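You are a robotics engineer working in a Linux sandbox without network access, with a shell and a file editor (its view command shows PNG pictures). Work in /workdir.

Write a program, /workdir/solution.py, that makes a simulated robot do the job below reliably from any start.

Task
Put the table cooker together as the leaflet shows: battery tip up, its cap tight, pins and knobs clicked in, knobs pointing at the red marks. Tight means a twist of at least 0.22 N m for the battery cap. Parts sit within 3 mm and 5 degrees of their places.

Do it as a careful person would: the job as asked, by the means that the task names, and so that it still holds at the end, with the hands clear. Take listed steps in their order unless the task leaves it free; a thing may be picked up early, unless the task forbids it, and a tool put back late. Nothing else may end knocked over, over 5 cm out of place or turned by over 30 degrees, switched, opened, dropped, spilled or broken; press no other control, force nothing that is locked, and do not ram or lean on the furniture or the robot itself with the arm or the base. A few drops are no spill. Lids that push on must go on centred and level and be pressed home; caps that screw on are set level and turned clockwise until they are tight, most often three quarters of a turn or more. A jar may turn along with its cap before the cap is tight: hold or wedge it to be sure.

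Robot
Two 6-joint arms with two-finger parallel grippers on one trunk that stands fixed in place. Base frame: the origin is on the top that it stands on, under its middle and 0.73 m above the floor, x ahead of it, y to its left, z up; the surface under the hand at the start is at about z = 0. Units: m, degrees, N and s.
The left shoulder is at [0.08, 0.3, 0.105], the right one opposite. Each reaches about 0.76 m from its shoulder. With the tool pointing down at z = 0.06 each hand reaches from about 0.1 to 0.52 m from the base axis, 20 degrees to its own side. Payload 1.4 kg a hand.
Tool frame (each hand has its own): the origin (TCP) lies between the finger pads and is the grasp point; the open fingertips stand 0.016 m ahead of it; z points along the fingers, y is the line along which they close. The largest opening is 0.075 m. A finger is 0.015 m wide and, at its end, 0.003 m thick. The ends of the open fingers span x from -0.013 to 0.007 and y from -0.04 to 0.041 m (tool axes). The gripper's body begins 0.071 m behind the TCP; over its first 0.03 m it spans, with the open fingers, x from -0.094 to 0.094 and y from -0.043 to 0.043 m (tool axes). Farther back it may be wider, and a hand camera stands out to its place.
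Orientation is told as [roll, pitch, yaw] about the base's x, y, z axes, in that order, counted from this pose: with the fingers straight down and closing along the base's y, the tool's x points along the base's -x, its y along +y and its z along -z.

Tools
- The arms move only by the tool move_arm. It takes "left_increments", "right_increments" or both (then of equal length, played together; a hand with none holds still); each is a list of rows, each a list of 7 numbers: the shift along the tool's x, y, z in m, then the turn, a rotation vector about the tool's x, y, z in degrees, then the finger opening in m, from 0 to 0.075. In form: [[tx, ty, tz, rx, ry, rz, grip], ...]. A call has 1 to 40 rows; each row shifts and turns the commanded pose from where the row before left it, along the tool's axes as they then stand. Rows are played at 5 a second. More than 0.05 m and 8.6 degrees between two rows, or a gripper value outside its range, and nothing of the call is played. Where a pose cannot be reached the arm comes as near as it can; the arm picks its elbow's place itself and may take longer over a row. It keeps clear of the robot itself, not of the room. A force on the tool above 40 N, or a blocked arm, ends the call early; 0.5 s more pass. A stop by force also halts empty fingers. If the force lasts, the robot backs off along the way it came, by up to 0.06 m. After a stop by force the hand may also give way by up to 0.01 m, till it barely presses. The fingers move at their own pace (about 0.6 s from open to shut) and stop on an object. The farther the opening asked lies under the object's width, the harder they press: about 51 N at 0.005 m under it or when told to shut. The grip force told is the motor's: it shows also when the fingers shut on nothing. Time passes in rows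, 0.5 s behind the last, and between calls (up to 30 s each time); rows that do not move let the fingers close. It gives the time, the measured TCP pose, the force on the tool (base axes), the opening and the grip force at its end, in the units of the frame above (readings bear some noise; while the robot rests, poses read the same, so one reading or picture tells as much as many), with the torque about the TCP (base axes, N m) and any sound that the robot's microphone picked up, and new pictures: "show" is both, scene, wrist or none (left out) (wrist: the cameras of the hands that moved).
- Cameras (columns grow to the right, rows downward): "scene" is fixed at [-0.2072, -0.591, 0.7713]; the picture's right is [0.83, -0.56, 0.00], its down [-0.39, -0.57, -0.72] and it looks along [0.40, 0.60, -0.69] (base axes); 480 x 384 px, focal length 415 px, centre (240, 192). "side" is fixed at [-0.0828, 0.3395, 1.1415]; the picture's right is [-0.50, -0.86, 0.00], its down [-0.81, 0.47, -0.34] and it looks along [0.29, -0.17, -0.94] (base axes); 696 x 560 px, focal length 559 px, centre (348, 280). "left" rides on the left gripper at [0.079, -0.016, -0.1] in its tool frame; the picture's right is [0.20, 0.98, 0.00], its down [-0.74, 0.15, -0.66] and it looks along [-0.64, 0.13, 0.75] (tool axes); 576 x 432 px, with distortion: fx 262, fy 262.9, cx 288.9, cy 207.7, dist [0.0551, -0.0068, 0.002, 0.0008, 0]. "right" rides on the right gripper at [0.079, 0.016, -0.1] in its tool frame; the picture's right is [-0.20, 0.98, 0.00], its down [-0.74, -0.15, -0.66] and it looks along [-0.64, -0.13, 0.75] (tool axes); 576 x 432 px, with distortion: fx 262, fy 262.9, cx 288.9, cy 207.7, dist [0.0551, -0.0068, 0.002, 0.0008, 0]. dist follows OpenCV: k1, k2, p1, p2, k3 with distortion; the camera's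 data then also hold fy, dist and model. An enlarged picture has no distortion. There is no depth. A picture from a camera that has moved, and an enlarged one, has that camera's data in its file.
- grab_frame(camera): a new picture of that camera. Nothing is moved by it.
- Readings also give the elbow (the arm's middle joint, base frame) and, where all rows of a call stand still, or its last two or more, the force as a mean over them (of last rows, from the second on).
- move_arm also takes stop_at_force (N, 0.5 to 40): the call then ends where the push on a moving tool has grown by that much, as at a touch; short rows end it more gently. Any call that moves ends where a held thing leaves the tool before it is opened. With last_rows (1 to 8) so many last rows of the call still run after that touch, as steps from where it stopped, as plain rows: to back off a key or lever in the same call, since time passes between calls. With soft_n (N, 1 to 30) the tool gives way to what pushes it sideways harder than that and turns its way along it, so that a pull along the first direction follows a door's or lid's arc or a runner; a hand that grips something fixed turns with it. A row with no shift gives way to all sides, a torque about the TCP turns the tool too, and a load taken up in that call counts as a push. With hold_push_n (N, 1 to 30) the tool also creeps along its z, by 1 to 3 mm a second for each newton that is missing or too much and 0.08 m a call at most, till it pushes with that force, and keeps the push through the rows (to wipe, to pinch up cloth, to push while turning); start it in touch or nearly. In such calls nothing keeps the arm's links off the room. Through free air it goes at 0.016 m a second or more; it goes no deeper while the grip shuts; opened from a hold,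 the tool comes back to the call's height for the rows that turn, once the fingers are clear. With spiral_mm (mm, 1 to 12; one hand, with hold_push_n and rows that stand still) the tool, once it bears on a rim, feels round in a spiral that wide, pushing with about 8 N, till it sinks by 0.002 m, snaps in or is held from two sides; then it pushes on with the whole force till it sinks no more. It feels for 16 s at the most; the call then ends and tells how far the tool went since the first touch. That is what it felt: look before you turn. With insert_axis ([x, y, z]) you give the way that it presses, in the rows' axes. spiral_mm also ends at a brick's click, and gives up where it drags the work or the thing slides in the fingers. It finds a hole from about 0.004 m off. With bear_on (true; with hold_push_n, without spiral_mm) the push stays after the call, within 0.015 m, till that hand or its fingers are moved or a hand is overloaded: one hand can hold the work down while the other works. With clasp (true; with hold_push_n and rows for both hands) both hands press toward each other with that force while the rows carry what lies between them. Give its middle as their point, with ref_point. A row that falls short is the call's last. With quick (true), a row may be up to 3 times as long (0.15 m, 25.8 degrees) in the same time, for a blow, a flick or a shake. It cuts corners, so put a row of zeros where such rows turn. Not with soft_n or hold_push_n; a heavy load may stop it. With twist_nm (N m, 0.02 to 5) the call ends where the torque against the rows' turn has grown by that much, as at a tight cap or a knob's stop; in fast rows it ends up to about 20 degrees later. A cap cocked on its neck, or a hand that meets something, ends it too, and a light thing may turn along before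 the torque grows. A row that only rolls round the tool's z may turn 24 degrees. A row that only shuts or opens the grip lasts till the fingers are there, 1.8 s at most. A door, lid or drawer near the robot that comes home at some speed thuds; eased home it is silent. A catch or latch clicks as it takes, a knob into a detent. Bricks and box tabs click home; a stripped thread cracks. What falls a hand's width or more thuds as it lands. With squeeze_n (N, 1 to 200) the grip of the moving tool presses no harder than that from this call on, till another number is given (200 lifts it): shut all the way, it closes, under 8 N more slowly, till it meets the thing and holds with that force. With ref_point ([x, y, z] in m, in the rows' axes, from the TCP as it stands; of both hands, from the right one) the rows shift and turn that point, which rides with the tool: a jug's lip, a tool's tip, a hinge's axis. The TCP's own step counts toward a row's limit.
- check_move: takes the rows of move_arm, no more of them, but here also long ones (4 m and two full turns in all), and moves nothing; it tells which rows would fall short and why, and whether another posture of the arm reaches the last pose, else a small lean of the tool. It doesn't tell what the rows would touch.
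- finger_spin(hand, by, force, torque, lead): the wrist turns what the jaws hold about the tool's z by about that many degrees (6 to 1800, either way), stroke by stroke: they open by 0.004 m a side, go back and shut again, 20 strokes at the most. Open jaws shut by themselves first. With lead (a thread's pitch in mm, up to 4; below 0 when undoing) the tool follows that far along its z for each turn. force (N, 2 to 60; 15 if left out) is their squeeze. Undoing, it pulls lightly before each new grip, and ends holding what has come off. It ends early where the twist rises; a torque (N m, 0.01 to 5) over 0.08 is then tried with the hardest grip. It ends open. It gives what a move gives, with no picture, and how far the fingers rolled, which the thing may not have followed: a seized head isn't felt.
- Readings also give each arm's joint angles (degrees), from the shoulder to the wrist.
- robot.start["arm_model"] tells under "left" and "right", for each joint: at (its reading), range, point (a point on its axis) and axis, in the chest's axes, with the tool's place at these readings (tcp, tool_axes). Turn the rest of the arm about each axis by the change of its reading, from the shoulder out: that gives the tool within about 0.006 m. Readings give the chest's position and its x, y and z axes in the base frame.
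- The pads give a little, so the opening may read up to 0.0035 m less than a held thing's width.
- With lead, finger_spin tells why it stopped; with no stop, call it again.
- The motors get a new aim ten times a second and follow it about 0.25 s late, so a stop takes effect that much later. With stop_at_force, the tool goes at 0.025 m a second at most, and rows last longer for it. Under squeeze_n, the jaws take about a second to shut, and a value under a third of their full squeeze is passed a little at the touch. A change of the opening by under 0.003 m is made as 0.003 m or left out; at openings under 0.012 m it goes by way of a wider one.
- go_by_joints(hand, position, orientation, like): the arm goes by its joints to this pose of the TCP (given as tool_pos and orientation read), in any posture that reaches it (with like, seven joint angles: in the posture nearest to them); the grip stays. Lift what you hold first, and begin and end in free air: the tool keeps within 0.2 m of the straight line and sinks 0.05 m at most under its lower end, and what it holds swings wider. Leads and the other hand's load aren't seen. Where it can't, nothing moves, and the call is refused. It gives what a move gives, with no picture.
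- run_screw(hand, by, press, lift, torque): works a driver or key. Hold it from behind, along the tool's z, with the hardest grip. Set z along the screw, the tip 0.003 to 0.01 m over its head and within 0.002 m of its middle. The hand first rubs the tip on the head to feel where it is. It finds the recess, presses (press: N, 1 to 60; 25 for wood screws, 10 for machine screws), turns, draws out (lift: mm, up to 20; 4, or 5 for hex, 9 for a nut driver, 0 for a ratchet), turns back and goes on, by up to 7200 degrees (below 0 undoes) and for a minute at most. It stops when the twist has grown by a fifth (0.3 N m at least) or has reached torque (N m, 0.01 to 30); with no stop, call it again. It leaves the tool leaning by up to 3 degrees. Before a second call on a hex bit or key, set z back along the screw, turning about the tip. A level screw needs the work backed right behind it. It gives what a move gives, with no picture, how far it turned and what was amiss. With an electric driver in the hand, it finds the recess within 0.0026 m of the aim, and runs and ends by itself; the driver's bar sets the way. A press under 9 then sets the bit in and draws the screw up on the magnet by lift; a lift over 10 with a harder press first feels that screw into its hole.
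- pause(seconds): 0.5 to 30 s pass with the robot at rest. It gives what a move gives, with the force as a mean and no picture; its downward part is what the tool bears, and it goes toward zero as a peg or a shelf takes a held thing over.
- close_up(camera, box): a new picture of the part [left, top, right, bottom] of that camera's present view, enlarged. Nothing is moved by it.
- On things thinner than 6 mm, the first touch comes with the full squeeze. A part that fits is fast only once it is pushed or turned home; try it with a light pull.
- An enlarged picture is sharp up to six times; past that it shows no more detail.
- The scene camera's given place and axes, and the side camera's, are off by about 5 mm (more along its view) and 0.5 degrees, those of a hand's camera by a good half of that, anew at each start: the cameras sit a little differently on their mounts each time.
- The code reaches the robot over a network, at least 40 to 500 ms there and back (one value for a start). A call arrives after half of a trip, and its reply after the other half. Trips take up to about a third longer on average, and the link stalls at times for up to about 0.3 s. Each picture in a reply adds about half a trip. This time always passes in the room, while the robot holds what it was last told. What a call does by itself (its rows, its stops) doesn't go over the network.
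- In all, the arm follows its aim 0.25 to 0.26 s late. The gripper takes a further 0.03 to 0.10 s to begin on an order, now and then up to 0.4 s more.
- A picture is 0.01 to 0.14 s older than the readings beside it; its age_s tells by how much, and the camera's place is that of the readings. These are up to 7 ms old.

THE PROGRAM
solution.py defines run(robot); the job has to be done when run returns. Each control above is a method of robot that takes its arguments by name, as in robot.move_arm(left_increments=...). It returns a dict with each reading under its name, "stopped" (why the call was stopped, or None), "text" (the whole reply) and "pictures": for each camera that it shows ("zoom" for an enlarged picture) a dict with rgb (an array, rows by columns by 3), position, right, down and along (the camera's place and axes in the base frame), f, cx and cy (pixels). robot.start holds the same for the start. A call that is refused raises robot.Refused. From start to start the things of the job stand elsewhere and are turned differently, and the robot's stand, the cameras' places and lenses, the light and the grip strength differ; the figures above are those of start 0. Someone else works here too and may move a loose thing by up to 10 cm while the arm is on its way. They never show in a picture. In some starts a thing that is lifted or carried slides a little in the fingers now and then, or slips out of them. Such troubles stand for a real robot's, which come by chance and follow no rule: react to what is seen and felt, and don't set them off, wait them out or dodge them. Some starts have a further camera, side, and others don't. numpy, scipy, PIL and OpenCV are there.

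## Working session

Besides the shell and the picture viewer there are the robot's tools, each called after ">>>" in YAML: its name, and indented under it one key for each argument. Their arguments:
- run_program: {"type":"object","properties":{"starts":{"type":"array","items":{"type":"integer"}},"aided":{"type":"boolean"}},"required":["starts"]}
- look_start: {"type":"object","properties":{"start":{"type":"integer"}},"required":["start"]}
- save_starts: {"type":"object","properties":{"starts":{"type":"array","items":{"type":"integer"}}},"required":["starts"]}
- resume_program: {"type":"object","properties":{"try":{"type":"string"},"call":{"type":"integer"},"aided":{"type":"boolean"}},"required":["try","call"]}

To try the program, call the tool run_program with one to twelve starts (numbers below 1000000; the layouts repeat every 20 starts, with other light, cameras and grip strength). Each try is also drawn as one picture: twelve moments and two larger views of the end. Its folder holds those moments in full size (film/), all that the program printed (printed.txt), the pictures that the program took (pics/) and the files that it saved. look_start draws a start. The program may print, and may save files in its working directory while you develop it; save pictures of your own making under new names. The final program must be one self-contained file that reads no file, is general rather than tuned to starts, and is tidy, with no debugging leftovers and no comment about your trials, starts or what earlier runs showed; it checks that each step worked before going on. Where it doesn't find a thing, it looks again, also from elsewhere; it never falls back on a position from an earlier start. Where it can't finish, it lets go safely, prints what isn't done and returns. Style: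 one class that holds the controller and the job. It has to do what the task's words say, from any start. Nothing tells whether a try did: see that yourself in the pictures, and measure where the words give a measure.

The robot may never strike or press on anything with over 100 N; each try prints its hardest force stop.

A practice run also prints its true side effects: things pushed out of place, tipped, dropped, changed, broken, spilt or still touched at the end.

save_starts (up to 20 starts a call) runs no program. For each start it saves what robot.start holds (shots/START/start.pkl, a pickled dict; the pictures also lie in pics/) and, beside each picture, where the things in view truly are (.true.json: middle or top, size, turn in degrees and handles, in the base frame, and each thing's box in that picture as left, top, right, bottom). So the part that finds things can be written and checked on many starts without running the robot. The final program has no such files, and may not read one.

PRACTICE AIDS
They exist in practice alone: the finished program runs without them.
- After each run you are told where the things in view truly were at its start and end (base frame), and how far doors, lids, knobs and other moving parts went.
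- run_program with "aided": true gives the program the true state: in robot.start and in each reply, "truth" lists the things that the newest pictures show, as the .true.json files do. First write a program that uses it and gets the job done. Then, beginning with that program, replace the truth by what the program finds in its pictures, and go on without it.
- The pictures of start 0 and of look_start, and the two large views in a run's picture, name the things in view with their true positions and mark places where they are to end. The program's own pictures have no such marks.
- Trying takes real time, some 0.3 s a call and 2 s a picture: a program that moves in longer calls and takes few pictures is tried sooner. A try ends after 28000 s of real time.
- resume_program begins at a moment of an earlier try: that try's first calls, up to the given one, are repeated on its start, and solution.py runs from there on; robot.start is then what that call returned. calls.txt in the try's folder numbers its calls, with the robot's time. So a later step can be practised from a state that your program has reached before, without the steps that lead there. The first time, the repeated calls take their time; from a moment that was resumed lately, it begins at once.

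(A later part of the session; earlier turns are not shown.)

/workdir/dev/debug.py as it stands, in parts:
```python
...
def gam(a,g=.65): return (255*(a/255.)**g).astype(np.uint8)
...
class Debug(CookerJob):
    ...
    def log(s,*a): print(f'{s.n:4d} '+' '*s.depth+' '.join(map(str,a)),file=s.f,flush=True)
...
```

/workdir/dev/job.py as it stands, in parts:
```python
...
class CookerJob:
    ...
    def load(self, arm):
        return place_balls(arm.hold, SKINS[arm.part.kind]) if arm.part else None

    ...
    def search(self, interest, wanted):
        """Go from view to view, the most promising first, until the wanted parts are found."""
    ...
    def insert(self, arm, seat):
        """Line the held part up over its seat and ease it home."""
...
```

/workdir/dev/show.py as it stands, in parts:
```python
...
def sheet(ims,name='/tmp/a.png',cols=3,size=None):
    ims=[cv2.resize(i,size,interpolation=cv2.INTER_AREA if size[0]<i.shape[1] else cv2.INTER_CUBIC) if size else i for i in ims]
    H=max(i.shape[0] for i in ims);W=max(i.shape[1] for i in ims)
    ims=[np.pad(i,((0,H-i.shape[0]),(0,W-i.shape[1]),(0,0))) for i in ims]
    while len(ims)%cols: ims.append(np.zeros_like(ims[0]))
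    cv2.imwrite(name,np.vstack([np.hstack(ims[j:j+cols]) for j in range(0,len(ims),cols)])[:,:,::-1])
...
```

```bash
cd /workdir/dev; cat src/2_solids.py | head -120; cat debug.py exper.py lg.py ovl.py ed.py build.py
```

```text
# ---------------------------------------------------------------- solids

def turned(profile, colour, at=(0, 0), smooth=()):
    """Solid of revolution; the smooth corners of its profile show only as an outline."""
    V, at = np.array(profile, float) * MM, np.array([*at, 0]) * MM
    r, z = V[:, 0].max(), V[:, 1]
    return Record(profile=V, at=at, smooth=smooth, colour=colour, planes=None,
                  low=at + [-r, -r, z.min()], high=at + [r, r, z.max()])


def tube(inner, outer, bottom, top, chamfer=0, inner_chamfer=0, foot_chamfer=0):
    corners = [(inner, bottom), (outer - foot_chamfer, bottom), (outer, bottom + foot_chamfer),
               (outer, top - chamfer), (outer - chamfer, top), (inner + inner_chamfer, top),
               (inner, top - inner_chamfer)]
    return list(dict.fromkeys(corners))


def block(points, colour=None, creases=True):
    """Convex solid; each edge is held as its two ends and the normals of its two faces."""
    P = np.array(points, float) * MM
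    hull = ConvexHull(P)
    normals = hull.equations[:, :3]
    edges = [[P[face[k - 1]], P[face[k - 2]], normals[i], normals[j]]
             for i, face in enumerate(hull.simplices) for k, j in enumerate(hull.neighbors[i])
             if j > i and normals[i] @ normals[j] < .9999]
    edges = np.array(edges)
    return Record(profile=None, planes=np.unique(hull.equations.round(7), axis=0), edges=edges,
                  sharp=creases & ((edges[:, 2] * edges[:, 3]).sum(1) < .9), colour=colour,
                  low=P.min(0), high=P.max(0))


def keep_edges(solid, which):
    solid.edges, solid.sharp = solid.edges[which], solid.sharp[which]


def joined(first, second):
    """Two blocks that share a face, without the seam between them."""
    ends = [cKDTree(s.edges[:, :2].reshape(-1, 3)) for s in (second, first)]
    for s, other in zip((first, second), ends):
        keep_edges(s, other.query(s.edges[:, :2])[0].max(1) > 1e-6)
    return [first, second]


def patch(corners, z, colour=None):
    """A flat mark on a level face."""
    s = block([(x, y, z + d) for x, y in corners for d in (-.02, .02)], colour)
    keep_edges(s, s.edges[:, :2, 2].min(1) > z * MM)
    return s


def box(xs, ys, zs, chamfer=0):
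    sides = np.array([xs, ys, zs], float)
    inset = sides + [chamfer, -chamfer]
    return [p for k in range(3) for p in product(*np.where(np.arange(3)[:, None] == k, sides, inset))]


def slab(xs, ys, zs, radius, bevel):
    """Corners of a box with rounded upright edges and a bevelled top."""
    centres = [(xs[1] - radius, ys[1] - radius), (xs[0] + radius, ys[1] - radius),
               (xs[0] + radius, ys[0] + radius), (xs[1] - radius, ys[0] + radius)]
    levels = [(radius, zs[0]), (radius, zs[1] - bevel), (radius - bevel, zs[1])]
    return [(x + r * np.cos(a), y + r * np.sin(a), z) for k, (x, y) in enumerate(centres)
            for a in np.linspace(k, k + 1, 5) * np.pi / 2 for r, z in levels]


def plate(polygon, half_thickness, chamfer):
    """For each corner of a polygon in x and z, the four corners of a chamfered plate."""
    P = np.array(polygon, float)
    D = np.roll(P, -1, 0) - P
    N = D[:, ::-1] * [-1, 1] / norm(D, axis=1)[:, None]
    M = np.roll(N, 1, 0)
    inset = P + chamfer * (N + M) / (1 + (N * M).sum(1))[:, None]
    return np.array([[(x, s * y, z) for (x, z), y in ((p, half_thickness - chamfer), (q, half_thickness))
                      for s in (1, -1)] for p, q in zip(P, inset)])


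def moved(solids, T):
    """Copies of solids at an upright pose."""
    copies = [Record(**vars(s)) for s in solids]
    for s in copies:
        if s.profile is None:
            s.planes = s.planes @ inv(T)
            s.edges = np.concatenate([apply(T, s.edges[:, :2]), s.edges[:, 2:] @ T[:3, :3].T], 1)
            ends = apply(T, list(product(*zip(s.low, s.high))))
            s.low, s.high = ends.min(0), ends.max(0)
        else:
            step = apply(T, s.at) - s.at
            s.at, s.low, s.high = s.at + step, s.low + step, s.high + step
    return copies


def bounds(solids):
    return np.min([s.low for s in solids], 0), np.max([s.high for s in solids], 0)


def box_distance(low, high, points):
    return norm(np.maximum(np.maximum(low - points, points - high), 0), axis=-1)


def distance(solids, points):
    """Signed distance of points from the solids; a lower bound where they are far off."""
    best = np.full(len(points), np.inf)
    for s in solids:
        d = box_distance(s.low, s.high, points)
        near = d < .07
        if s.profile is None:
            outside = (points[near] @ s.planes[:, :3].T + s.planes[:, 3]).max(1)
            d[near] = np.where(outside > 0, np.maximum(outside, d[near]), outside)
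        else:
            local = points[near] - s.at
            P = np.c_[norm(local[:, :2], axis=1), local[:, 2]][:, None] - s.profile
            D = np.roll(s.profile, -1, 0) - s.profile
            t = np.clip((P * D).sum(2) / (D * D).sum(1), 0, 1)
            crossed = ((P[..., 1] >= 0) != (P[..., 1] >= D[:, 1])) & (
                (P[..., 0] * D[:, 1] - P[..., 1] * D[:, 0]) * D[:, 1] < 0)
            d[near] = norm(P - t[..., None] * D, axis=2).min(1) * (1 - 2 * (crossed.sum(1) % 2))
        best = np.minimum(best, d)
    return best


"""development wrapper: logs, overlays, checkpoints"""
import sys,os,time,pickle,traceback,functools,subprocess
os.environ.setdefault('OMP_NUM_THREADS','1');os.environ.setdefault('OPENBLAS_NUM_THREADS','1')
import job
from job import *
cv2.setNumThreads(1)
np.set_printoptions(precision=2,suppress=True,linewidth=220)
PAL=np.array([(200,160,110),(255,255,255),(0,0,0),(255,255,0),(255,120,0),(255,0,0),(0,0,255),(130,70,60)],np.uint8)
UN=np.array([1e3]*3+[1/DEG]*3)
def gam(a,g=.65): return (255*(a/255.)**g).astype(np.uint8)
def draw(view,solids,T,scenery=(),im=None,col=(0,255,0),px=8):
    if im is None: im=gam(view.rgb)
    for u,v in model_edges(view,solids,T,scenery,px).pixels-.5: cv2.circle(im,(int(u*16),int(v*16)),9,col,-1,cv2.LINE_AA,4)
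    return im
def P(T): return f'[{T[0,3]*1e3:.1f} {T[1,3]*1e3:.1f} {T[2,3]*1e3:.1f} yaw {yaw_of(T)/DEG:.1f} tilt {np.arccos(np.clip(T[2,2],-1,1))/DEG:.1f}]'
def short(x):
    if isinstance(x,Record):
        if hasattr(x,'side'): return x.side
        if hasattr(x,'name'): return x.name+(P(x.T) if x.T is not None else '')
        if hasattr(x,'rgb'): return f'view{getattr(x,"n","")}'
        if hasattr(x,'score'): return f'fit({x.score:.2f} {P(x.T) if hasattr(x,"T") else ""})'
        return 'rec('+','.join(f'{k}={short(v)}' for k,v in vars(x).items())+')'
    if isinstance(x,np.ndarray): return P(x) if x.shape==(4,4) else str(x) if x.size<13 else f'arr{x.shape}'
    if isinstance(x,(list,tuple)): return '('+','.join(map(short,x))+')' if len(x)<7 else f'list{len(x)}'
    if isinstance(x,float): return f'{x:.4g}'
    return str(x)
def slim(v):
    for k in('tones','labels'): setattr(v,k,None)
    v.blurred={};return v
def fatten(v): v.tones=np.log(v.rgb.astype(np.float32)+20);return v
class Debug(CookerJob):
    TRACE=()
    def __init__(s,robot,state=None):
        s.n=0;s.f=open('log.txt','a');s.depth=0;s.t0=time.time();s.shown=None;os.makedirs('ov',exist_ok=True)
        if state is None: super().__init__(robot)
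        else:
            s.__dict__.update(state);s.robot=robot
            for v in s.wide_views: fatten(v)
        if not hasattr(job,'fit0'): job.fit0=job.fit
        def fit(view,solids,T,prior,doubt,scenery=(),*a,**k):
            f=job.fit0(view,solids,T,prior,doubt,scenery,*a,**k);name=next((k for k,v in SHAPES.items() if v is solids),'other')
            if s.FITS: s.log(f'fit {name} v{getattr(view,"n","")} {f.score:.2f} {P(f.T)} d={offset(prior,f.T)*UN}')
            if hasattr(view,'n'):
                if s.shown is None or s.shown[0] is not view: s.flush();s.shown=(view,{})
                key=(name,tuple((f.T[:3,3]*30).round()))
                if key not in s.shown[1] or s.shown[1][key][0]<f.score: s.shown[1][key]=(f.score,solids,f.T,scenery)
            return f
        job.fit=fit
        for name in s.TRACE: setattr(s,name,s.traced(name,getattr(s,name)))
    FITS=True
    def flush(s):
        if s.shown:
            v,F=s.shown;im=gam(v.rgb)
            for (sc,S,T,sce),col in zip(sorted(F.values(),key=lambda f:-f[0]),[(0,255,0),(255,0,255),(0,255,255)]): draw(v,S,T,sce,im,col)
            cv2.putText(im,str(v.n),(4,16),0,.55,(255,0,0),2);cv2.imwrite(f'ov/{v.n:04d}.jpg',im[:,:,::-1],[1,92]);s.shown=None
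    def traced(s,name,f):
        def g(*a,**k):
            s.log(f'> {name} '+' '.join(map(short,a))+' '+' '.join(f'{x}={short(y)}' for x,y in k.items()));s.depth+=1;t=time.process_time()
            try: r=f(*a,**k)
            except Exception as e: s.depth-=1;s.log(f'! {name}: {e!r}');raise
            s.depth-=1;t=time.process_time()-t
            if r is not None or t>3: s.log(f'< {name} {short(r)} cpu {t:.1f}')
            return r
        return g
    def log(s,*a): print(f'{s.n:4d} '+' '*s.depth+' '.join(map(str,a)),file=s.f,flush=True)
    def call(s,control,**k):
        r=super().call(control,**k);s.n+=1
        t=r.get('text','')
        if r.get('stopped'): s.log('STOPPED',r['stopped'])
        if control in('finger_spin',) or 'sound' in t.lower() or 'heard' in t.lower(): s.log('TEXT',{a:b for a,b in r.items() if not a.startswith(('left_','right_','chest','pictures','text','truth'))})
        return r
    def picture(s,arm,points=None):
        v=super().picture(arm,points);v.n=s.n;s.flush();s.shown=(v,{})
        if s.clutter is not None:
            os.makedirs('snap',exist_ok=True);st={k:x for k,x in s.__dict__.items() if k not in('robot','f','shown','depth','t0','examined','chart','wide_views') and not callable(x)};st['reply']={k:x for k,x in s.reply.items() if k!='pictures'};st['wide_views']=[]
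            pickle.dump((st,slim(Record(**vars(v)))),open(f'snap/{s.n:04d}.pkl','wb'))
        return v
    def checkpoint(s,name):
        keep=[(v,v.tones,v.labels,v.blurred) for v in s.wide_views]
        for v in s.wide_views: slim(v)
        st={k:v for k,v in s.__dict__.items() if k not in('robot','f','shown','depth','t0','examined') and not callable(v)};st['reply']={k:v for k,v in s.reply.items() if k!='pictures'}
        pickle.dump(st,open(f'ck_{name}.pkl','wb'));s.log('CHECKPOINT',name,f'real {time.time()-s.t0:.0f} cpu {time.process_time():.0f} clock {s.reply["clock"]}')
        for v,a,b,c in keep: v.tones,v.labels,v.blurred=a,b,c
def load(path,cls=Debug,robot=None): return cls(robot,pickle.load(open(path,'rb')))
def chart_image(j,f=2):
    w=j.chart[...,0]+1e-9;im=np.stack([j.chart[...,1]/w*255,j.chart[...,1]/w*255,255*(w>1e-6)],-1);C=CELLS.reshape(-1,3)+.004*Z
    for S,T,c in [(j.room.screens,j.room.T,(255,0,0))]+[(SHAPES[t.kind],t.T,(0,200,0)) for t in j.things()]:
        m=(distance(S,apply(inv(T),C))<.003).reshape(w.shape);im[m]=.4*im[m]+.6*np.array(c)
    if j.clutter is not None: im[j.clutter<0]=(255,0,255)
    return cv2.resize(im[::-1,::-1].astype(np.uint8),None,fx=f,fy=f,interpolation=0)
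def snap(run,n,cls=Debug):
    import glob
    st,v=pickle.load(open(glob.glob(f'/workdir/runs/{run}')[0]+f'/snap/{n:04d}.pkl','rb'));j=cls(None,st);fatten(v);j.picture=lambda arm,points=None:v;return j,v
from debug import *
def dither(j):
    alt=lambda a,b,n,p=(1,-1):np.linspace(a,b,n)*np.resize(p,n)[::-1]
    V={'a26':alt(2.6,1.3,10),'a33':alt(3.3,1.6,10),'b':alt(1.8,.8,12,(1,1,-1,-1)),'s':alt(2.5,1.1,11,(1,0,-1,0))}
    arm=j.left;rng=np.random.default_rng(0);arm.grip=0
    for q0 in np.radians([(-20,25,75,62,0,20),(-30,-15,125,72,35,-60)]):
        q0=inverse(arm.root,shift(z=.2-forward(arm.root,q0)[2,3])@forward(arm.root,q0)@turn(1,-25*DEG))[0];j.travel(arm,q0);T=forward(arm.root,q0);j.log('POSTURE',q0/DEG,P(T),dead_band(q0)/DEG)
        for name,v in V.items():
            E=[]
            for k in range(6):
                Tg=pose(p=rng.uniform(-.002,.002,3))@T;q=inverse(arm.root,Tg)[0];n=j.reply['clock']
                j.move(arm,q-arm.zero+np.r_[v,0][:,None]*dead_band(q)*[1,1,-1,1,1,1],quick=True)
                E.append(np.r_[(j.tool(arm)-Tg)[:3,3]*1e3,(j.joints(arm)-q)/DEG])
            j.log('DITHER',name,'MEAN',np.mean(E,0),'SD',np.std(E,0,ddof=1),round(j.reply['clock']-n,1))
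        T=forward(arm.told_root,arm.reading);R=Rotation.from_matrix((T@inv(DOWN))[:3,:3]).as_euler('xyz',degrees=True)
        j.call('go_by_joints',hand=arm.side,position=T[:3,3].tolist(),orientation=R.tolist());arm.aim=inverse(arm.told_root,T)[0]
        E=[]
        for k in range(3):
            Tg=pose(p=rng.uniform(-.002,.002,3))@forward(arm.root,q0);q=inverse(arm.root,Tg)[0]
            j.move(arm,q-arm.zero+np.r_[V['b'],0][:,None]*dead_band(q)*[1,1,-1,1,1,1],quick=True);E.append(np.r_[(j.tool(arm)-Tg)[:3,3]*1e3,(j.joints(arm)-q)/DEG])
        j.log('DITHER resynced b',np.mean(E,0))
def selfhit(j):
    arm=j.left;j.park(arm);j.park(j.right);rng=np.random.default_rng(0);out=[];arm.grip=.02;j.set_grip(arm,.02)
    while len(out)<160:
        q=np.radians(rng.uniform([-140,-70,120,0,-85,-115],[140,20,175,88,85,115]));T=forward(arm.told_root,q)
        if not 0<T[2,3]<.16 or T[2,2]>-.4 or norm((T-arm.told_root)[:2,3])>.26: continue
        Q=np.linspace(arm.aim,q,31)
        if not j.well_posed(arm,Q).all(): continue
        Ts=forward(arm.told_root,Q);st=offset(Ts[:-1],Ts[1:])
        try: r=j.call('check_move',left_increments=np.c_[st[:,:3],st[:,3:]/DEG,np.full(30,.02)].tolist());out.append((Q,r['text']))
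        except Exception as e: out.append((Q,repr(e)))
    pickle.dump(out,open('selfhit.pkl','wb'))
import sys,glob,re
"""lg.py RUN [first last] [-v]: compact log"""
d=glob.glob(f'/workdir/runs/{sys.argv[1]}')[0];A=[a for a in sys.argv[2:] if a[0]!='-'];a,b=(int(A[0]),int(A[1])) if A else (0,9999);v='-v' in sys.argv
last=''
for l in open(d+'/log.txt'):
    m=re.match(r'\s*(\d+) \s*(.*)',l)
    if not m or not a<=int(m[1])<=b: continue
    t=re.sub(r' +',' ',m[2]).replace('[ ','[');t=re.sub(r' cpu [\d.]+$','',t)
    if re.match("EXTRA {'(taken|stops so|head pan, tilt': .[-0-9., ]*.})|TEXT",t): continue
    t=t.replace('hand out of reach, approached as far as the arm can','OOR');t=re.sub(r'stopped in row.*limit at|\(the readings.*','',t)
    if v:
        if re.match('FOUND|> sight|EASE|CAL|CHECK|> (adv|pick|put|feed|insert|check|press|feel|set_d)|< (adv|put|fit_p|feed)',t): continue
        t=re.sub(r' sag .*','',t)
    else:
        if not re.match('PLAN|< check_seat|! |STOPPED|TEXT|EXTRA|< pick False|< feel|> search|< sight_part None',t): continue
        if t.startswith('!') and t.split(':',1)[1]==last: continue
        if t.startswith('!'): last=t.split(':',1)[1]
        else: last=''
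        t=re.sub(r' \[.*-> .*','',t) if t.startswith('PLAN') else t.replace('< check_seat rec(error=','chk ').replace('RuntimeError','')
    print(m[1],t[:200],end='\n' if v else ' | ')
print()
import sys,glob,cv2;sys.path.insert(0,'/workdir/dev')
from show import sheet
"""ovl.py RUN s:n s:n ..."""
F=[min(glob.glob(f'/workdir/runs/{sys.argv[1]}*start{a.split(":")[0]}/ov/*.jpg'),key=lambda f:abs(int(f[-8:-4])+.1-int(a.split(":")[1]))) for a in sys.argv[2:]];w=576 if len(F)<4 else 432
sheet([cv2.imread(f)[:,:,::-1] for f in F],'/tmp/a.png',min(len(F),1750//w),(w,w*3//4))
def sub(name,old,new,count=1):
    import glob
    f=glob.glob(f'/workdir/dev/src/{name}*.py')[0];s=open(f).read();assert s.count(old)>=1,(name,old);assert count!=1 or s.count(old)==1,('many',old)
    open(f,'w').write(s.replace(old,new))
def between(name,start,end,new):
    import glob
    f=glob.glob(f'/workdir/dev/src/{name}*.py')[0];s=open(f).read();a=s.index(start);b=s.index(end,a+1) if end else len(s)
    open(f,'w').write(s[:a]+new+s[b:])
import glob
open('/workdir/dev/job.py','w').write(''.join(open(f).read() for f in sorted(glob.glob('/workdir/dev/src/*.py'))))
```

View /workdir/start0/pics/000_side.png

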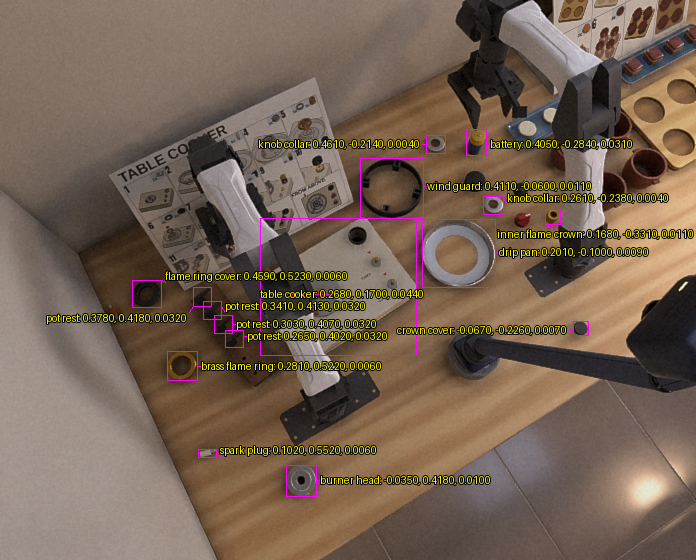

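```bash
cd /workdir/dev; python lg.py '017*48' 100 330 -v | cut -c1-150 | head -120
```

```text
101 < search None
101 > fit_part collar[370.5 -393.6 0.0 yaw -0.0 tilt 0.0] 
101 PLAN collar right final=True c1.6 t10 [231.6 -322.7 0.0 yaw 30.0 tilt 0.0] -> [338.6 22.9 56.0 yaw 52.4 tilt 0.0]
103 match collar v103 merit 0.70 score 0.80
103 < sight_part [233.0 -322.8 1.2 yaw -0.0 tilt 0.3]
104 settle x1 [0.52 -0.51 1.4 0.07 -0.15 0.07]
105 settle x1 [0.22 0.15 -0.03 -0.15 0.05 -0.03]
106 match collar v106 merit 0.71 score 0.87
106 < sight_part [232.8 -323.2 1.7 yaw -0.0 tilt 0.5]
107 settle x1 [-0.8 -0.17 -0.27 0.04 -0.27 -0.23]
108 grip 0.0 42.5 54.9
110 match collar v110 merit 0.67 score 0.87
110 load change [-0.17 -0.09 -0.38 -0.06 -0.19 0. ] vs plan (tool) [-0.65 -0.11 0.08] opening 42.5
110 < pick True
112 match collar v112 merit 0.68 score 0.88
112 load change [0.03 0. -0.05 0.09 0. -0. ] vs plan (tool) [-0.68 -0.1 0.13] opening 42.5
113 < sight_seat [339.1 22.0 55.3 yaw 52.4 tilt 0.2]
114 lower 23.0 -> 18.4 [-1.26 -1.78 18.43 0.28 0.94 0.02] F [3.5, 1.5, 0.3]
116 settle x2 [-0.42 1.16 3.49 0.03 -0.44 0.03]
117 match collar v117 merit 0.65 score 0.84
117 load change [-0.16 0.03 0.18 0.03 0.08 -0. ] vs plan (tool) [-0.55 -0.08 -0.07] opening 42.5
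118 < sight_seat [339.3 21.9 55.8 yaw 52.4 tilt 0.1]
121 settle x3 [-0.25 0.24 0.24 0.03 -0.03 0.02]
122 lower 0.0 -> 2.6 [0.33 0.3 2.6 -0.04 -0.37 0.08] F [1.1, 0.0, 0.0]
123 lower -3.0 -> 1.8 [0.08 -0.46 1.84 -0.05 -0.56 0.18] F [-4.3, -3.5, -1.5]
124 < feel_round -3.039e-05
125 lower -3.0 -> 0.0 [-0.41 -0.04 0. -0.14 -0.17 -0.04] F [2.3, 0.5, -0.4]
127 grip 51.0 50.7 0.1
129 < sight_seat [339.6 21.7 55.7 yaw 52.4 tilt 0.0]
130 match collar v130 merit 0.81 score 0.83
130 < check_seat fit(0.83 )
130 > fit_part collar[370.5 -393.6 0.0 yaw -0.0 tilt 0.0] 
130 PLAN collar right final=True c1.5 t10 [370.5 -393.6 0.0 yaw 10.0 tilt 0.0] -> [280.7 20.5 56.0 yaw 82.4 tilt 0.0]
132 match collar v132 merit 0.70 score 0.80
132 < sight_part [371.1 -396.0 1.0 yaw 0.0 tilt 0.5]
134 settle x2 [0.37 -0.92 -0.62 -0.1 0.02 0.2 ]
135 settle x1 [0.31 -0.68 1.35 -0.14 0.12 0.01]
136 match collar v136 merit 0.69 score 0.87
136 < sight_part [370.6 -396.5 2.0 yaw -0.0 tilt 0.7]
137 settle x1 [-0.32 -0.35 -0.13 0.21 -0.13 -0.12]
138 grip 0.0 41.8 55.0
140 match collar v140 merit 0.61 score 0.78
140 load change [0.06 -0.04 -0.24 -0. -0.08 -0. ] vs plan (tool) [-0.38 -0.11 0.12] opening 41.8
140 < pick True
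142 match collar v142 merit 0.62 score 0.80
142 load change [-0.05 0.02 0.03 0.18 0.12 -0. ] vs plan (tool) [-0.33 -0.08 0.08] opening 41.4
143 < sight_seat [279.9 21.3 55.5 yaw 82.5 tilt 0.2]
144 lower 23.0 -> 19.2 [-2.61 -2.81 19.26 0.33 0.59 -0.28] F [-0.8, -0.7, -1.8]
146 settle x2 [0.63 1.27 2.83 -0.02 -0.3 0.03]
147 match collar v147 merit 0.62 score 0.80
147 load change [-0.07 0.03 0.09 0.06 0.02 -0. ] vs plan (tool) [-0.27 -0.05 -0.02] opening 41.4
148 < sight_seat [280.3 21.1 55.8 yaw 82.4 tilt 0.2]
153 settle x5 [-0.12 -0.2 0.67 -0.03 -0.08 0.02]
154 lower 0.0 -> 3.9 [-0.26 0.48 3.89 -0.08 -0.41 0.27] F [-1.7, -3.3, -0.7]
155 lower -3.0 -> 3.9 [0.13 0.76 3.93 -0.28 -0.8 0.43] F [0.4, 0.7, 1.5]
158 < feel_round 0.003812
159 lower -3.0 -> 4.0 [1.54 -1.59 4. -0.59 -1.18 0.38] F [-0.1, -0.7, 0.7]
159 > touch_up right 0.001002 
160 settle x1 [0.21 -0.14 -1.71 0.08 0.5 -0.37]
161 match collar v161 merit 0.58 score 0.75
161 load change [0.73 -0.13 -0.79 -0.02 0.36 -0. ] vs plan (tool) [-0.04 -0.03 -0.3 ] opening 41.4
162 < sight_seat [280.5 20.8 55.6 yaw 82.4 tilt 0.2]
166 settle x4 [0.17 0.16 0.76 0.02 -0.09 0.17]
167 lower 0.0 -> 4.3 [-0.4 0.13 4.3 -0.14 -0.59 0.12] F [-1.7, -2.6, -0.1]
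170 < feel_round 0.004585
171 lower -3.0 -> 4.4 [1.78 -2.47 4.39 -0.64 -1.07 0.13] F [0.7, -0.2, 1.4]
171 > touch_up right 0.0006168 
172 settle x1 [0.21 0.49 -1.32 0.13 0.49 -0.22]
173 match collar v173 merit 0.59 score 0.76
173 load change [0.67 -0.09 -0.67 0.02 0. -0. ] vs plan (tool) [-0.08 -0.02 -0.25] opening 41.4
174 < sight_seat [280.4 21.1 55.7 yaw 82.4 tilt 0.2]
178 settle x4 [0.34 -0.22 0.46 -0.01 -0.02 0.01]
179 lower 0.0 -> 5.5 [1.64 -0.77 5.51 -0.31 -0.77 0.14] F [0.6, 1.0, 0.8]
180 < feel_round 0.004256
181 lower -3.0 -> 4.3 [1.61 -0.5 4.32 -0.4 -0.76 0.32] F [1.6, 1.3, 1.6]
181 > touch_up right 0.0006756 
182 settle x1 [-0.25 0.04 -2.27 0.19 0.46 -0.36]
182 ! insert: RuntimeError('the collar does not go in')
182 ! put: RuntimeError('the collar does not go in')
182 ! advance: RuntimeError('the collar does not go in')
182 > recover 
186 match collar v186 merit 0.66 score 0.85
186 load change [0.82 -0.12 -0.8 0.01 -0.16 -0. ] vs plan (tool) [-0.2 -0.04 -0.11] opening 41.4
187 settle x1 [-1.05 -0.6 -0.68 -0.12 0.13 0.01]
188 lower 6.0 -> 6.7 [0.66 0.26 6.69 -0.07 -0.03 0.05] F [0.0, 0.0, 0.2]
189 lower 2.0 -> 2.2 [1.51 0.46 2.16 0.03 -0.13 0.27] F [-1.2, -2.1, 0.9]
190 lower -2.0 -> 1.9 [0.56 0.16 1.86 0.02 -0.04 -0.24] F [0.2, 0.8, 5.9]
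192 grip 51.0 51.4 0.1
193 PLAN collar right final=True c1.5 t10 [190.0 -310.0 0.0 yaw 60.0 tilt 0.0] -> [280.7 20.5 56.0 yaw 82.4 tilt 0.0]
195 match collar v195 merit 0.70 score 0.81
195 < sight_part [189.9 -308.3 1.8 yaw 60.0 tilt 0.2]
196 settle x1 [0.7 -0.15 -0.01 -0.07 0.19 0.05]
197 settle x1 [0.75 1.16 0.34 -0.21 -0.01 -0.15]
198 match collar v198 merit 0.71 score 0.86
198 < sight_part [190.3 -308.3 2.2 yaw 60.0 tilt 0.4]
200 settle x2 [0.02 0.63 0.01 -0.18 -0.11 -0.04]
201 grip 0.0 41.4 54.3
203 match collar v203 merit 0.66 score 0.85
203 load change [-0.51 -0.13 -0.56 -0.09 0.08 -0. ] vs plan (tool) [0.59 -0.07 0.48] opening 41.4
203 < pick True
205 match collar v205 merit 0.64 score 0.83
205 load change [-0.02 -0.02 -0. -0.1 0.02 -0. ] vs plan (tool) [0.6 -0.09 0.48] opening 41.4
206 < sight_seat [279.7 21.1 55.2 yaw 82.4 tilt 0.2]
207 lower 23.0 -> 22.0 [-4.54 -1.24 22.05 0.21 0.92 0.23] F [0.3, 1.1, -0.3]
210 settle x3 [0.39 -0.57 1.69 -0.08 -0.19 0.08]
211 match collar v211 merit 0.60 score 0.77
211 load change [-0.09 0.02 0.08 0.07 0.05 0. ] vs plan (tool) [0.68 -0.08 0.39] opening 41.4
212 < sight_seat [280.3 21.0 55.9 yaw 82.4 tilt 0.2]
214 settle x2 [-0.2 -0.09 -0.32 0.04 0.01 -0.07]
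215 lower 0.0 -> 4.3 [1.37 -0.58 4.26 -0.25 -0.6 0.14] F [0.2, -0.7, 0.5]
218 < feel_round 0.003841
219 lower -3.0 -> 4.0 [2.91 -1.94 4.03 -0.66 -1.08 0.27] F [1.5, 0.2, 1.3]
219 > touch_up right 0.0009663 
220 settle x1 [-0.19 0.05 -1.83 0.14 0.49 -0.46]
221 match collar v221 merit 0.58 score 0.75
221 load change [0.71 -0.11 -0.79 -0.03 0.2 -0. ] vs plan (tool) [0.89 -0.04 0.14] opening 41.4
222 < sight_seat [280.3 21.0 55.4 yaw 82.4 tilt 0.1]
226 settle x4 [0.06 -0.33 0.4 -0.04 -0.03 0.07]
227 lower 0.0 -> 4.9 [0.48 0.18 4.86 -0.18 -0.65 0.1 ] F [-2.3, -1.9, -1.9]
230 < feel_round 0.004329
```

```bash
cd /workdir; python - <<'EOF'
import json,glob,collections,re,numpy as np
S=collections.defaultdict(set)
for f in glob.glob('shots/*/pics/*.true.json'):
    d=json.load(open(f))
    for t in (d if isinstance(d,list) else d.get('things',d)):
        S[t.get('name')].add(str(t.get('size')))
for k,v in S.items(): print(k,list(v)[:3])
print(json.dumps(t)[:400])
Z=collections.defaultdict(list)
for f in glob.glob('runs/01[67]*/log.txt'):
    k=None
    for l in open(f):
        m=re.search(r'match (.*) v\d+ merit',l)
        if m:k=m[1]
        m=re.search(r'< sight_part \[(\S+) (\S+) (\S+) yaw',l)
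        if m and float(m[3])<15: Z[k].append(float(m[3]))
for k,v in Z.items(): print(k,len(v),np.round(np.mean(v),1),np.round(np.std(v),1))
EOF
cat dev/refine.py
```

```text
table cooker ['[0.27, 0.222, 0.087]']
drip pan ['[0.159, 0.159, 0.018]']
burner head ['[0.056, 0.056, 0.02]']
inner flame crown ['[0.026, 0.026, 0.022]']
brass flame ring ['[0.058, 0.057, 0.012]']
flame ring cover ['[0.059, 0.058, 0.012]']
crown cover ['[0.029, 0.029, 0.014]']
wind guard ['[0.141, 0.141, 0.022]']
pot rest ['[0.04, 0.006, 0.056]']
battery ['[0.033, 0.033, 0.061]']
knob collar ['[0.044, 0.044, 0.008]']
spark plug ['[0.011, 0.011, 0.035]']
{"name": "spark plug", "centre": [0.022, 0.543, 0.006], "size": [0.011, 0.011, 0.035], "yaw": -145.0, "tilt": 90, "foot_top_z": [0.0, 0.011]}
drip pan 12 -0.6 0.6
copper pin 28 7.0 1.7
collar 8 1.0 1.1
white pin 30 7.7 1.7
red knob 2 12.6 1.7
burner head 10 0.1 1.1
flame ring 6 2.1 2.0
crown 9 0.2 1.0
battery 6 5.3 6.0
ring cover 9 2.0 0.6
crown cover 4 -0.5 0.4
wind guard 8 -0.1 3.4
pot rest 26 4.0 1.0
black knob 4 9.4 1.2
cap 6 3.4 0.8
import sys,os,glob,re;sys.path.insert(0,'/workdir/dev');os.chdir('/tmp')
from debug import *
def views(kind,runs,limit=24):
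    out=[]
    for d in sorted(sum((glob.glob(f'/workdir/runs/{r}*') for r in runs),[])):
        for n in sorted({int(m) for m in re.findall(rf'match {kind} v(\d+)',open(d+'/log.txt').read())}): out.append((os.path.basename(d),n))
    if len(out)>limit: out=[out[i] for i in np.linspace(0,len(out)-1,limit).astype(int)]
    V=[]
    for d,n in out:
        j,v=snap(d,n);job.fit=job.fit0;arm=next(a for a in j.arms if a.side==v.arm.side)
        P_=[p for p in j.parts if p.kind==kind and p.T is not None and not p.done]
        if not P_: continue
        p=arm.part or P_[0];T=j.tool(arm)@arm.hold if arm.part else p.T
        if p.kind!=kind: continue
        sc=j.scenery(arm,[p])[-1:] if arm.part else j.scenery(arm,[p]);f=j.match(v,kind,look_alikes(kind,T),.012,sc,spread(5,2));v.labels=None
        if getattr(f,'score',0)>.5: V.append([v,f.T,sc,T,bool(arm.part)])
    return V
def refine(make,x0,V,names,free,its=6):
    x=np.array(x0,float)
    for it in range(its):
        S=make(*x);w=(3,2,1.5,1.2,1,1,1,1)[it];H=np.eye(len(x))/.5**2;g=H@(np.array(x0)-x);sc=[]
        for i in range(len(x)):
            if names[i] not in free: H[i,i]=1e9;g[i]=0
        prof=np.vstack([s.profile for s in S]);dp=[(np.vstack([s.profile for s in make(*(x+.01*e))])-prof)/.01 for e in np.eye(len(x))]
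        for e in V:
            v,T,scn,T0,_=e;D=spread(5,1.5);f=job.fit0(v,S,T,T0,D,scn,(2,1.3,1));e[1]=T=f.T;sc.append(f.score)
            E=model_edges(v,S,T,scn,4)
            if len(E.pixels)<20: continue
            off,st=picture_edges(v,E,w);riv=rival_edges(E,4)
            own=np.exp(-.5*(off/w)**2);oth=np.exp(-.5*((off[...,None]-riv[:,None])/w)**2).sum(2);vo=st*own/(own+oth+.3);tot=vo.sum(1)+1e-9;r=(vo*off).sum(1)/tot
            rz=np.c_[norm(E.points[:,:2],axis=1),E.points[:,2]];d,k=cKDTree(prof).query(rz);U=E.points*[1,1,0]/(rz[:,:1]+1e-9)
            Js=np.stack([(E.J[:,:3]*(U*q[k,:1]+Z*q[k,1:])).sum(1) for q in dp],1);W=np.minimum(tot,.8)/2*(d<1e-5)
            A=(E.J.T*W)@E.J+inv(D);B=(E.J.T*W)@Js;H+=(Js.T*W)@Js-B.T@np.linalg.solve(A,B);g+=(Js.T*W)@r-B.T@np.linalg.solve(A,(E.J.T*W)@r-inv(D)@offset(T0,T))
        x+=np.linalg.solve(H,g)*1.3
        if it in(0,its-1): print(' score',np.mean(sc).round(3),' '.join(f'{n}={a:.2f}' for n,a in zip(names,x)))
    return x
M={'ring cover':(lambda ro,ri,c,ci,cb,z,si:[turned([(ri+cb,z),(ro-cb,z),(ro,z+cb),(ro,12-c),(ro-c,12),(ri+ci,12),(ri,12-ci),(ri,z+cb)],'dark'),turned(tube(si,19.5,0,z),'dark')],[29.5,17,1.5,1.5,1.5,5,17],'ro ri c ci cb z si','ro'),
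'flame ring':(lambda ro,ri,c,ci,cb,h:[turned(tube(ri,ro,0,h,c,ci,cb),'brass')],[28.6,20.2,.8,.8,.8,12],'ro ri c ci cb h','ro'),
'crown':(lambda ro,ri,c,ci,cb,h:[turned(tube(ri,ro,0,h,c,ci,cb),'brass')],[13,7.45,.8,.8,.8,22],'ro ri c ci cb h','ro'),
'crown cover':(lambda ro,c,cb,z,rp:[turned(tube(0,ro,z,14,c,0,cb),'dark'),turned(tube(0,rp,0,z),'dark')],[14.5,1.5,.8,7,6.75],'ro c cb z rp','ro'),
'burner head':(lambda ro,ri,c,ci,cb,z,so,si,h,cs:[turned([(ri,0),(ro-cb,0),(ro,cb),(ro,z-c),(ro-c,z),(so,z),(so,h-cs),(so-cs,h),(si+cs,h),(si,h-cs),(si,z),(ri+ci,z),(ri,z-ci)],'light')],[28,7.45,1,1,1,16,20,17,20,.7],'ro ri c ci cb z so si h cs','ro'),
'drip pan':(lambda ri,ro,wi,z,fo,fi,h,t:[turned([(ri,0),(ro,0),(ro,z),(fo,h),(fi,h),(wi,z),(wi,t),(ri,t)],'light')],[47.15,73.1,72.4,9.6,79.5,78.2,18,1.3],'ri ro wi z fo fi h t','fo'),
'copper pin':(lambda r,c,a,b,rs,cs,rt,L:[turned([(0,0),(rs-cs,0),(rs,cs),(rs,a),(0,a)],None),turned(tube(0,r,a,b,c,0,c),'copper'),turned(tube(0,rt,b,L),None)],[5.5,.8,9,29,3,.8,2.5,37],'r c a b rs cs rt L','L'),
'white pin':(lambda r,c,a,b,rs,cs,rt,L:[turned([(0,0),(rs-cs,0),(rs,cs),(rs,a),(0,a)],None),turned(tube(0,r,a,b,c,0,c),'light'),turned(tube(0,rt,b,L),None)],[5.5,.8,9,29,3,.8,.9,35],'r c a b rs cs rt L','L'),
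'battery':(lambda r,z,h,c,rn,H:[turned(tube(0,r,0,z),'blue'),turned(tube(0,r,z,h,c),'brass'),turned(tube(0,rn,h,H),None)],[16.5,42,59,.5,4.5,61],'r z h c rn H','r'),
'cap':(lambda r,h,c,cb:[turned(tube(0,r,0,h,c,0,cb),'dark')],[22.5,17.6,.9,.3],'r h c cb','r'),
'collar':(lambda ri,r,h,c,ci:[turned(tube(ri,r,0,h,c,ci),'light',smooth=(2,3))],[11.55,22,8,1.8,.3],'ri r h c ci','r'),
}
if __name__=='__main__':
    for kind in sys.argv[2:]:
        V=views(kind,sys.argv[1].split(','));mk,x0,names,fixed=M[kind];names=names.split();print(kind,len(V));refine(mk,x0,V,names,set(names)-set(fixed.split()))
```

```bash
cd /workdir/dev; grep -n "match cap\|match collar\|match black" ../runs/017*52/log.txt | head -20; cat > raw.py <<'EOF'
import sys,glob;sys.path.insert(0,'/workdir/dev')
from debug import *
from show import sheet
"""raw.py RUN s:n ...: raw snapshots"""
I=[]
for a in sys.argv[2:]:
    s,n=a.split(':');f=min(glob.glob(f'/workdir/runs/{sys.argv[1]}*start{s}/snap/*.pkl'),key=lambda f:abs(int(f[-8:-4])+.1-int(n)))
    I.append(gam(pickle.load(open(f,'rb'))[1].rgb,.55))
w=576 if len(I)<7 else 432
sheet(I,'/tmp/a.png',min(len(I),1750//w),(w,w*3//4))
EOF
python raw.py 017 48:136 48:147 48:161 52:122 52:126 52:131
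```

```text
102: 119     match cap v119 merit 0.61 score 0.66
110: 123     match cap v123 merit 0.56 score 0.63
117: 129    match cap v129 merit 0.60 score 0.66
118: 129    match cap v129 merit 0.60 score 0.66
122: 131    match cap v131 merit 0.60 score 0.64
123: 131    match cap v131 merit 0.60 score 0.64
132: 136     match cap v136 merit 0.51 score 0.54
133: 136     match cap v136 merit 0.57 score 0.60
152: 149     match cap v149 merit 0.57 score 0.61
153: 149     match cap v149 merit 0.57 score 0.61
172: 162     match cap v162 merit 0.56 score 0.60
173: 162     match cap v162 merit 0.56 score 0.60
193: 174    match cap v174 merit 0.57 score 0.66
194: 174    match cap v174 merit 0.57 score 0.66
207: 184     match cap v184 merit 0.62 score 0.68
214: 187     match cap v187 merit 0.57 score 0.64
221: 193    match cap v193 merit 0.61 score 0.69
222: 193    match cap v193 merit 0.61 score 0.69
226: 195    match cap v195 merit 0.63 score 0.67
227: 195    match cap v195 merit 0.64 score 0.67
```

View /tmp/a.png

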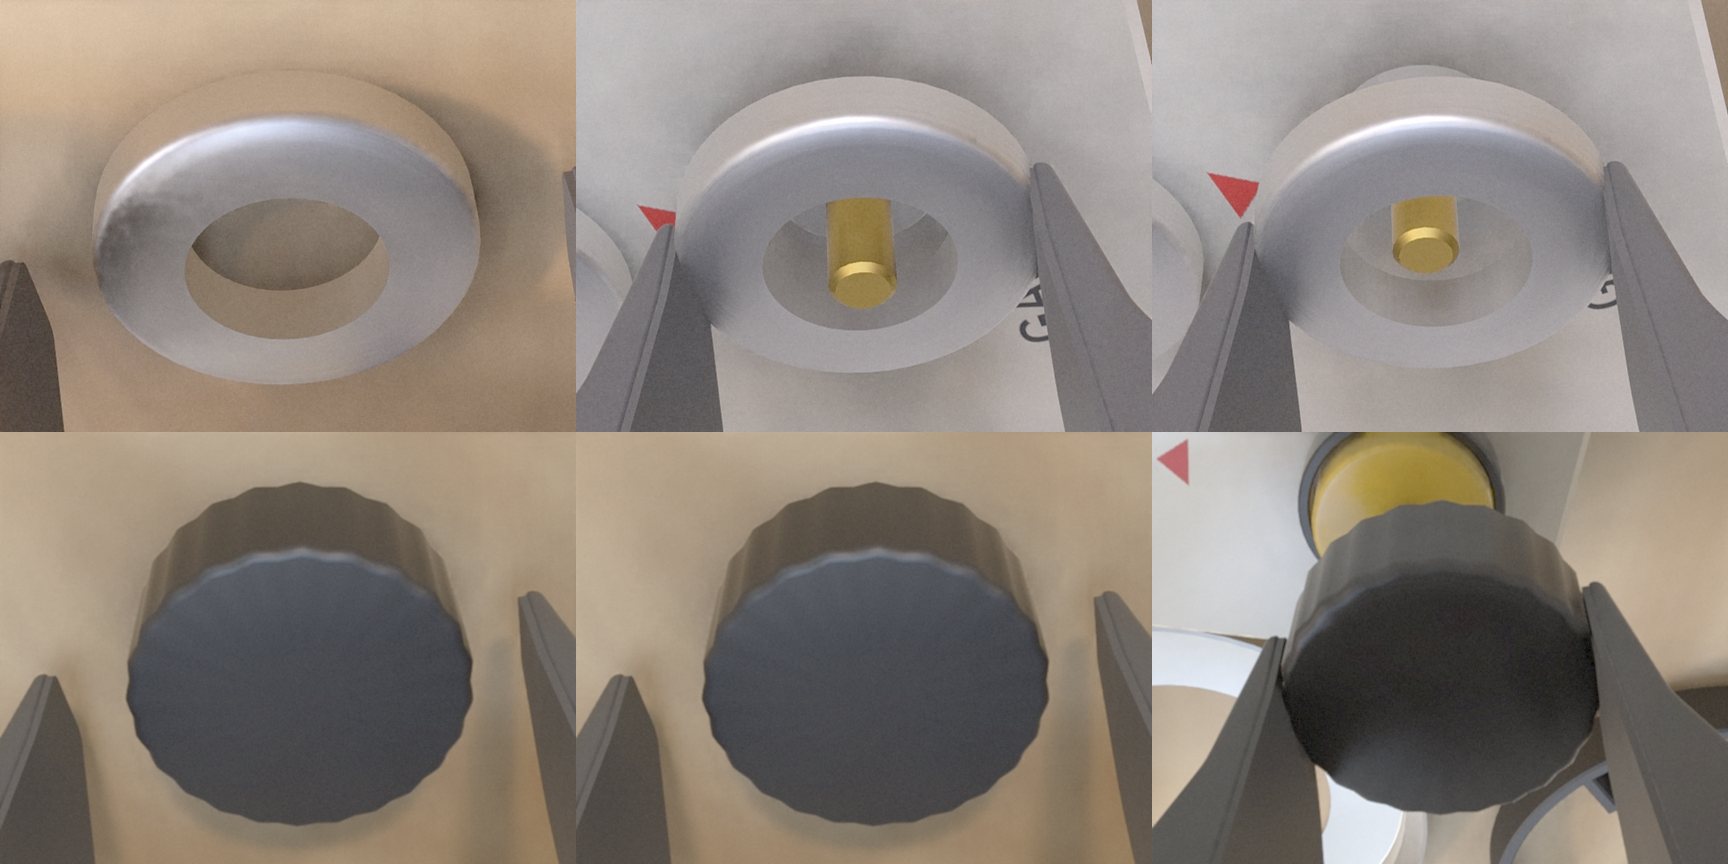

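```bash
cd /workdir/dev; cat pl.py pl2.py selfan.py
```

```text
import sys,os,glob;sys.path.insert(0,'/workdir/dev');os.chdir('/tmp')
from debug import *
def show(m):
    G=m.grasp.T;q=lambda T:(inverse(m.arm.root,T@G)[0]/DEG).round().astype(int)[[0,3,4,5]]
    return f"{m.arm.side[0]}{'' if m.final else '>stage'} c{m.cost:.1f} t{np.arccos(-G[2,2])/DEG*np.sign(-G[2,0]):.0f}"
for d in sorted(glob.glob(f'/workdir/runs/{sys.argv[1]}*')):
    j=load(d+'/ck_survey.pkl');out=[]
    for p,(k,x,y,z,a) in zip(j.parts,STEPS): p.seat=shift(x*MM,y*MM,z*MM)@turn(2,a*DEG);p.T=laid_down(k,p.T) if k in PINS else p.T
    for p in j.parts:
        o=p.kind+':';t=time.time()
        for _ in range(3):
            m=j.plan(p)
            if m is None: o+=' NONE';break
            w=m.source.part;w.T,p.T=p.T,w.T;p.T=m.target.T;o+=' '+show(m)
            if m.final: break
        p.T=j.cooker.T@p.seat;p.done=True;out.append(o+(f' ({time.time()-t:.0f}s)' if time.time()-t>2 else ''))
    print(d[-2:],' | '.join(out))
import sys,os,glob;sys.path.insert(0,'/workdir/dev');os.chdir('/tmp')
from debug import *
def why(j,site,top=4):
    p=site.part;c0=site.costs.copy();R=[]
    for a,g in np.argwhere(site.costs.min(2)<np.inf):
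        while j.check_site(site,a,g): pass
        k=site.costs[a,g].argmin() if site.costs[a,g].min()<np.inf else c0[a,g].argmin();G=GRASPS[p.kind][g];arm=j.arms[a];o=j.other(arm);o.reading=o.park-o.zero
        q=inverse(arm.root,shift(z=np.array([0,.3,.65,1])*site.rise)@site.tools[g,k])[0];gap,h=j.gaps(arm,q,G.opening,skip=[p]);F=2*len(FINGER_BALLS)
        R.append((min(site.costs[a,g,k],90+c0[a,g,k]),f"{arm.side[0]} t{np.arccos(-G.T[2,2])/DEG*np.sign(-G.T[2,0]):.0f} c{site.costs[a,g,k]:.1f}({c0[a,g,k]:.1f}) tip{gap[:,:F].min()*1e3:.1f} body{gap[:,F:].min()*1e3:.0f}#{gap[:,F:].min(0).argmin()} h{h[:,:F].min()*1e3:.1f}/{h[:,F:].min()*1e3:.0f}"))
    print('  ',p.kind,site.role,(site.T[:2,3]*1e3).round(),' | '.join(r for _,r in sorted(R)[:top]))
if __name__=='__main__':
  for arg in sys.argv[2:]:
    s,i=map(int,arg.split(':'));j=load(glob.glob(f'/workdir/runs/{sys.argv[1]}*start{s}')[0]+'/ck_survey.pkl');print(s)
    for n,(p,(k,x,y,z,a)) in enumerate(zip(j.parts,STEPS)):
        p.seat=shift(x*MM,y*MM,z*MM)@turn(2,a*DEG);p.T=laid_down(k,p.T) if k in PINS else p.T
        if n<i: p.T=j.cooker.T@p.seat;p.done=True
    p=j.parts[i];why(j,j.site(p,p.T,'source'));why(j,j.site(p,j.cooker.T@p.seat,'seat'),6 if p.kind in PINS else 3)
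import pickle,re,collections
from debug import *
O=pickle.load(open('../runs/017_start54/selfhit.pkl','rb'))
root=SHOULDER['left'];F=2*len(FINGER_BALLS)
def G(q):
    fr=links(root,q);g=[place_balls(T,b) for T,b in zip(fr,LINK_BALLS[:-1]+[hand_balls(.02)])]
    out={}
    for na,A in(('fing',g[4][:F]),('hand',g[4][F:]),('wrist',g[3])):
        for nb,B in(('base',g[0]),('up',g[1]),('fore',g[2][:-2]),('pole',POLE)):
            if na=='wrist' and nb=='fore': continue
            D=norm(A[:,None,:3]-B[None,:,:3],axis=2)-A[:,3:]-B[:,3];i,k=np.unravel_index(D.argmin(),D.shape);out[na+'-'+nb]=(D.min()*1e3,i,k)
    return out
bad=[];good=collections.defaultdict(list)
for Q,t in O:
    m=re.search(r'short: row (\d+)',t);n=int(m[1]) if m else 31
    if m:
        why=re.search(r'\(row \d+: (.*?);',t)[1];g=G(Q[n]);k=min((k for k in g if k!='hand-fore'),key=lambda k:g[k][0]);bad.append((why[-10:],k,round(g[k][0]),g[k][1],g[k][2],(Q[n]/DEG).round().astype(int).tolist()))
    for q in Q[1:n]:
        for k,v in G(q).items(): good[k].append(v[0])
for b in sorted(bad,key=lambda b:(b[1],-b[2]))[::2]: print(*b)
print({k:np.sort(v)[[0,3,10]].round() for k,v in good.items()})
```

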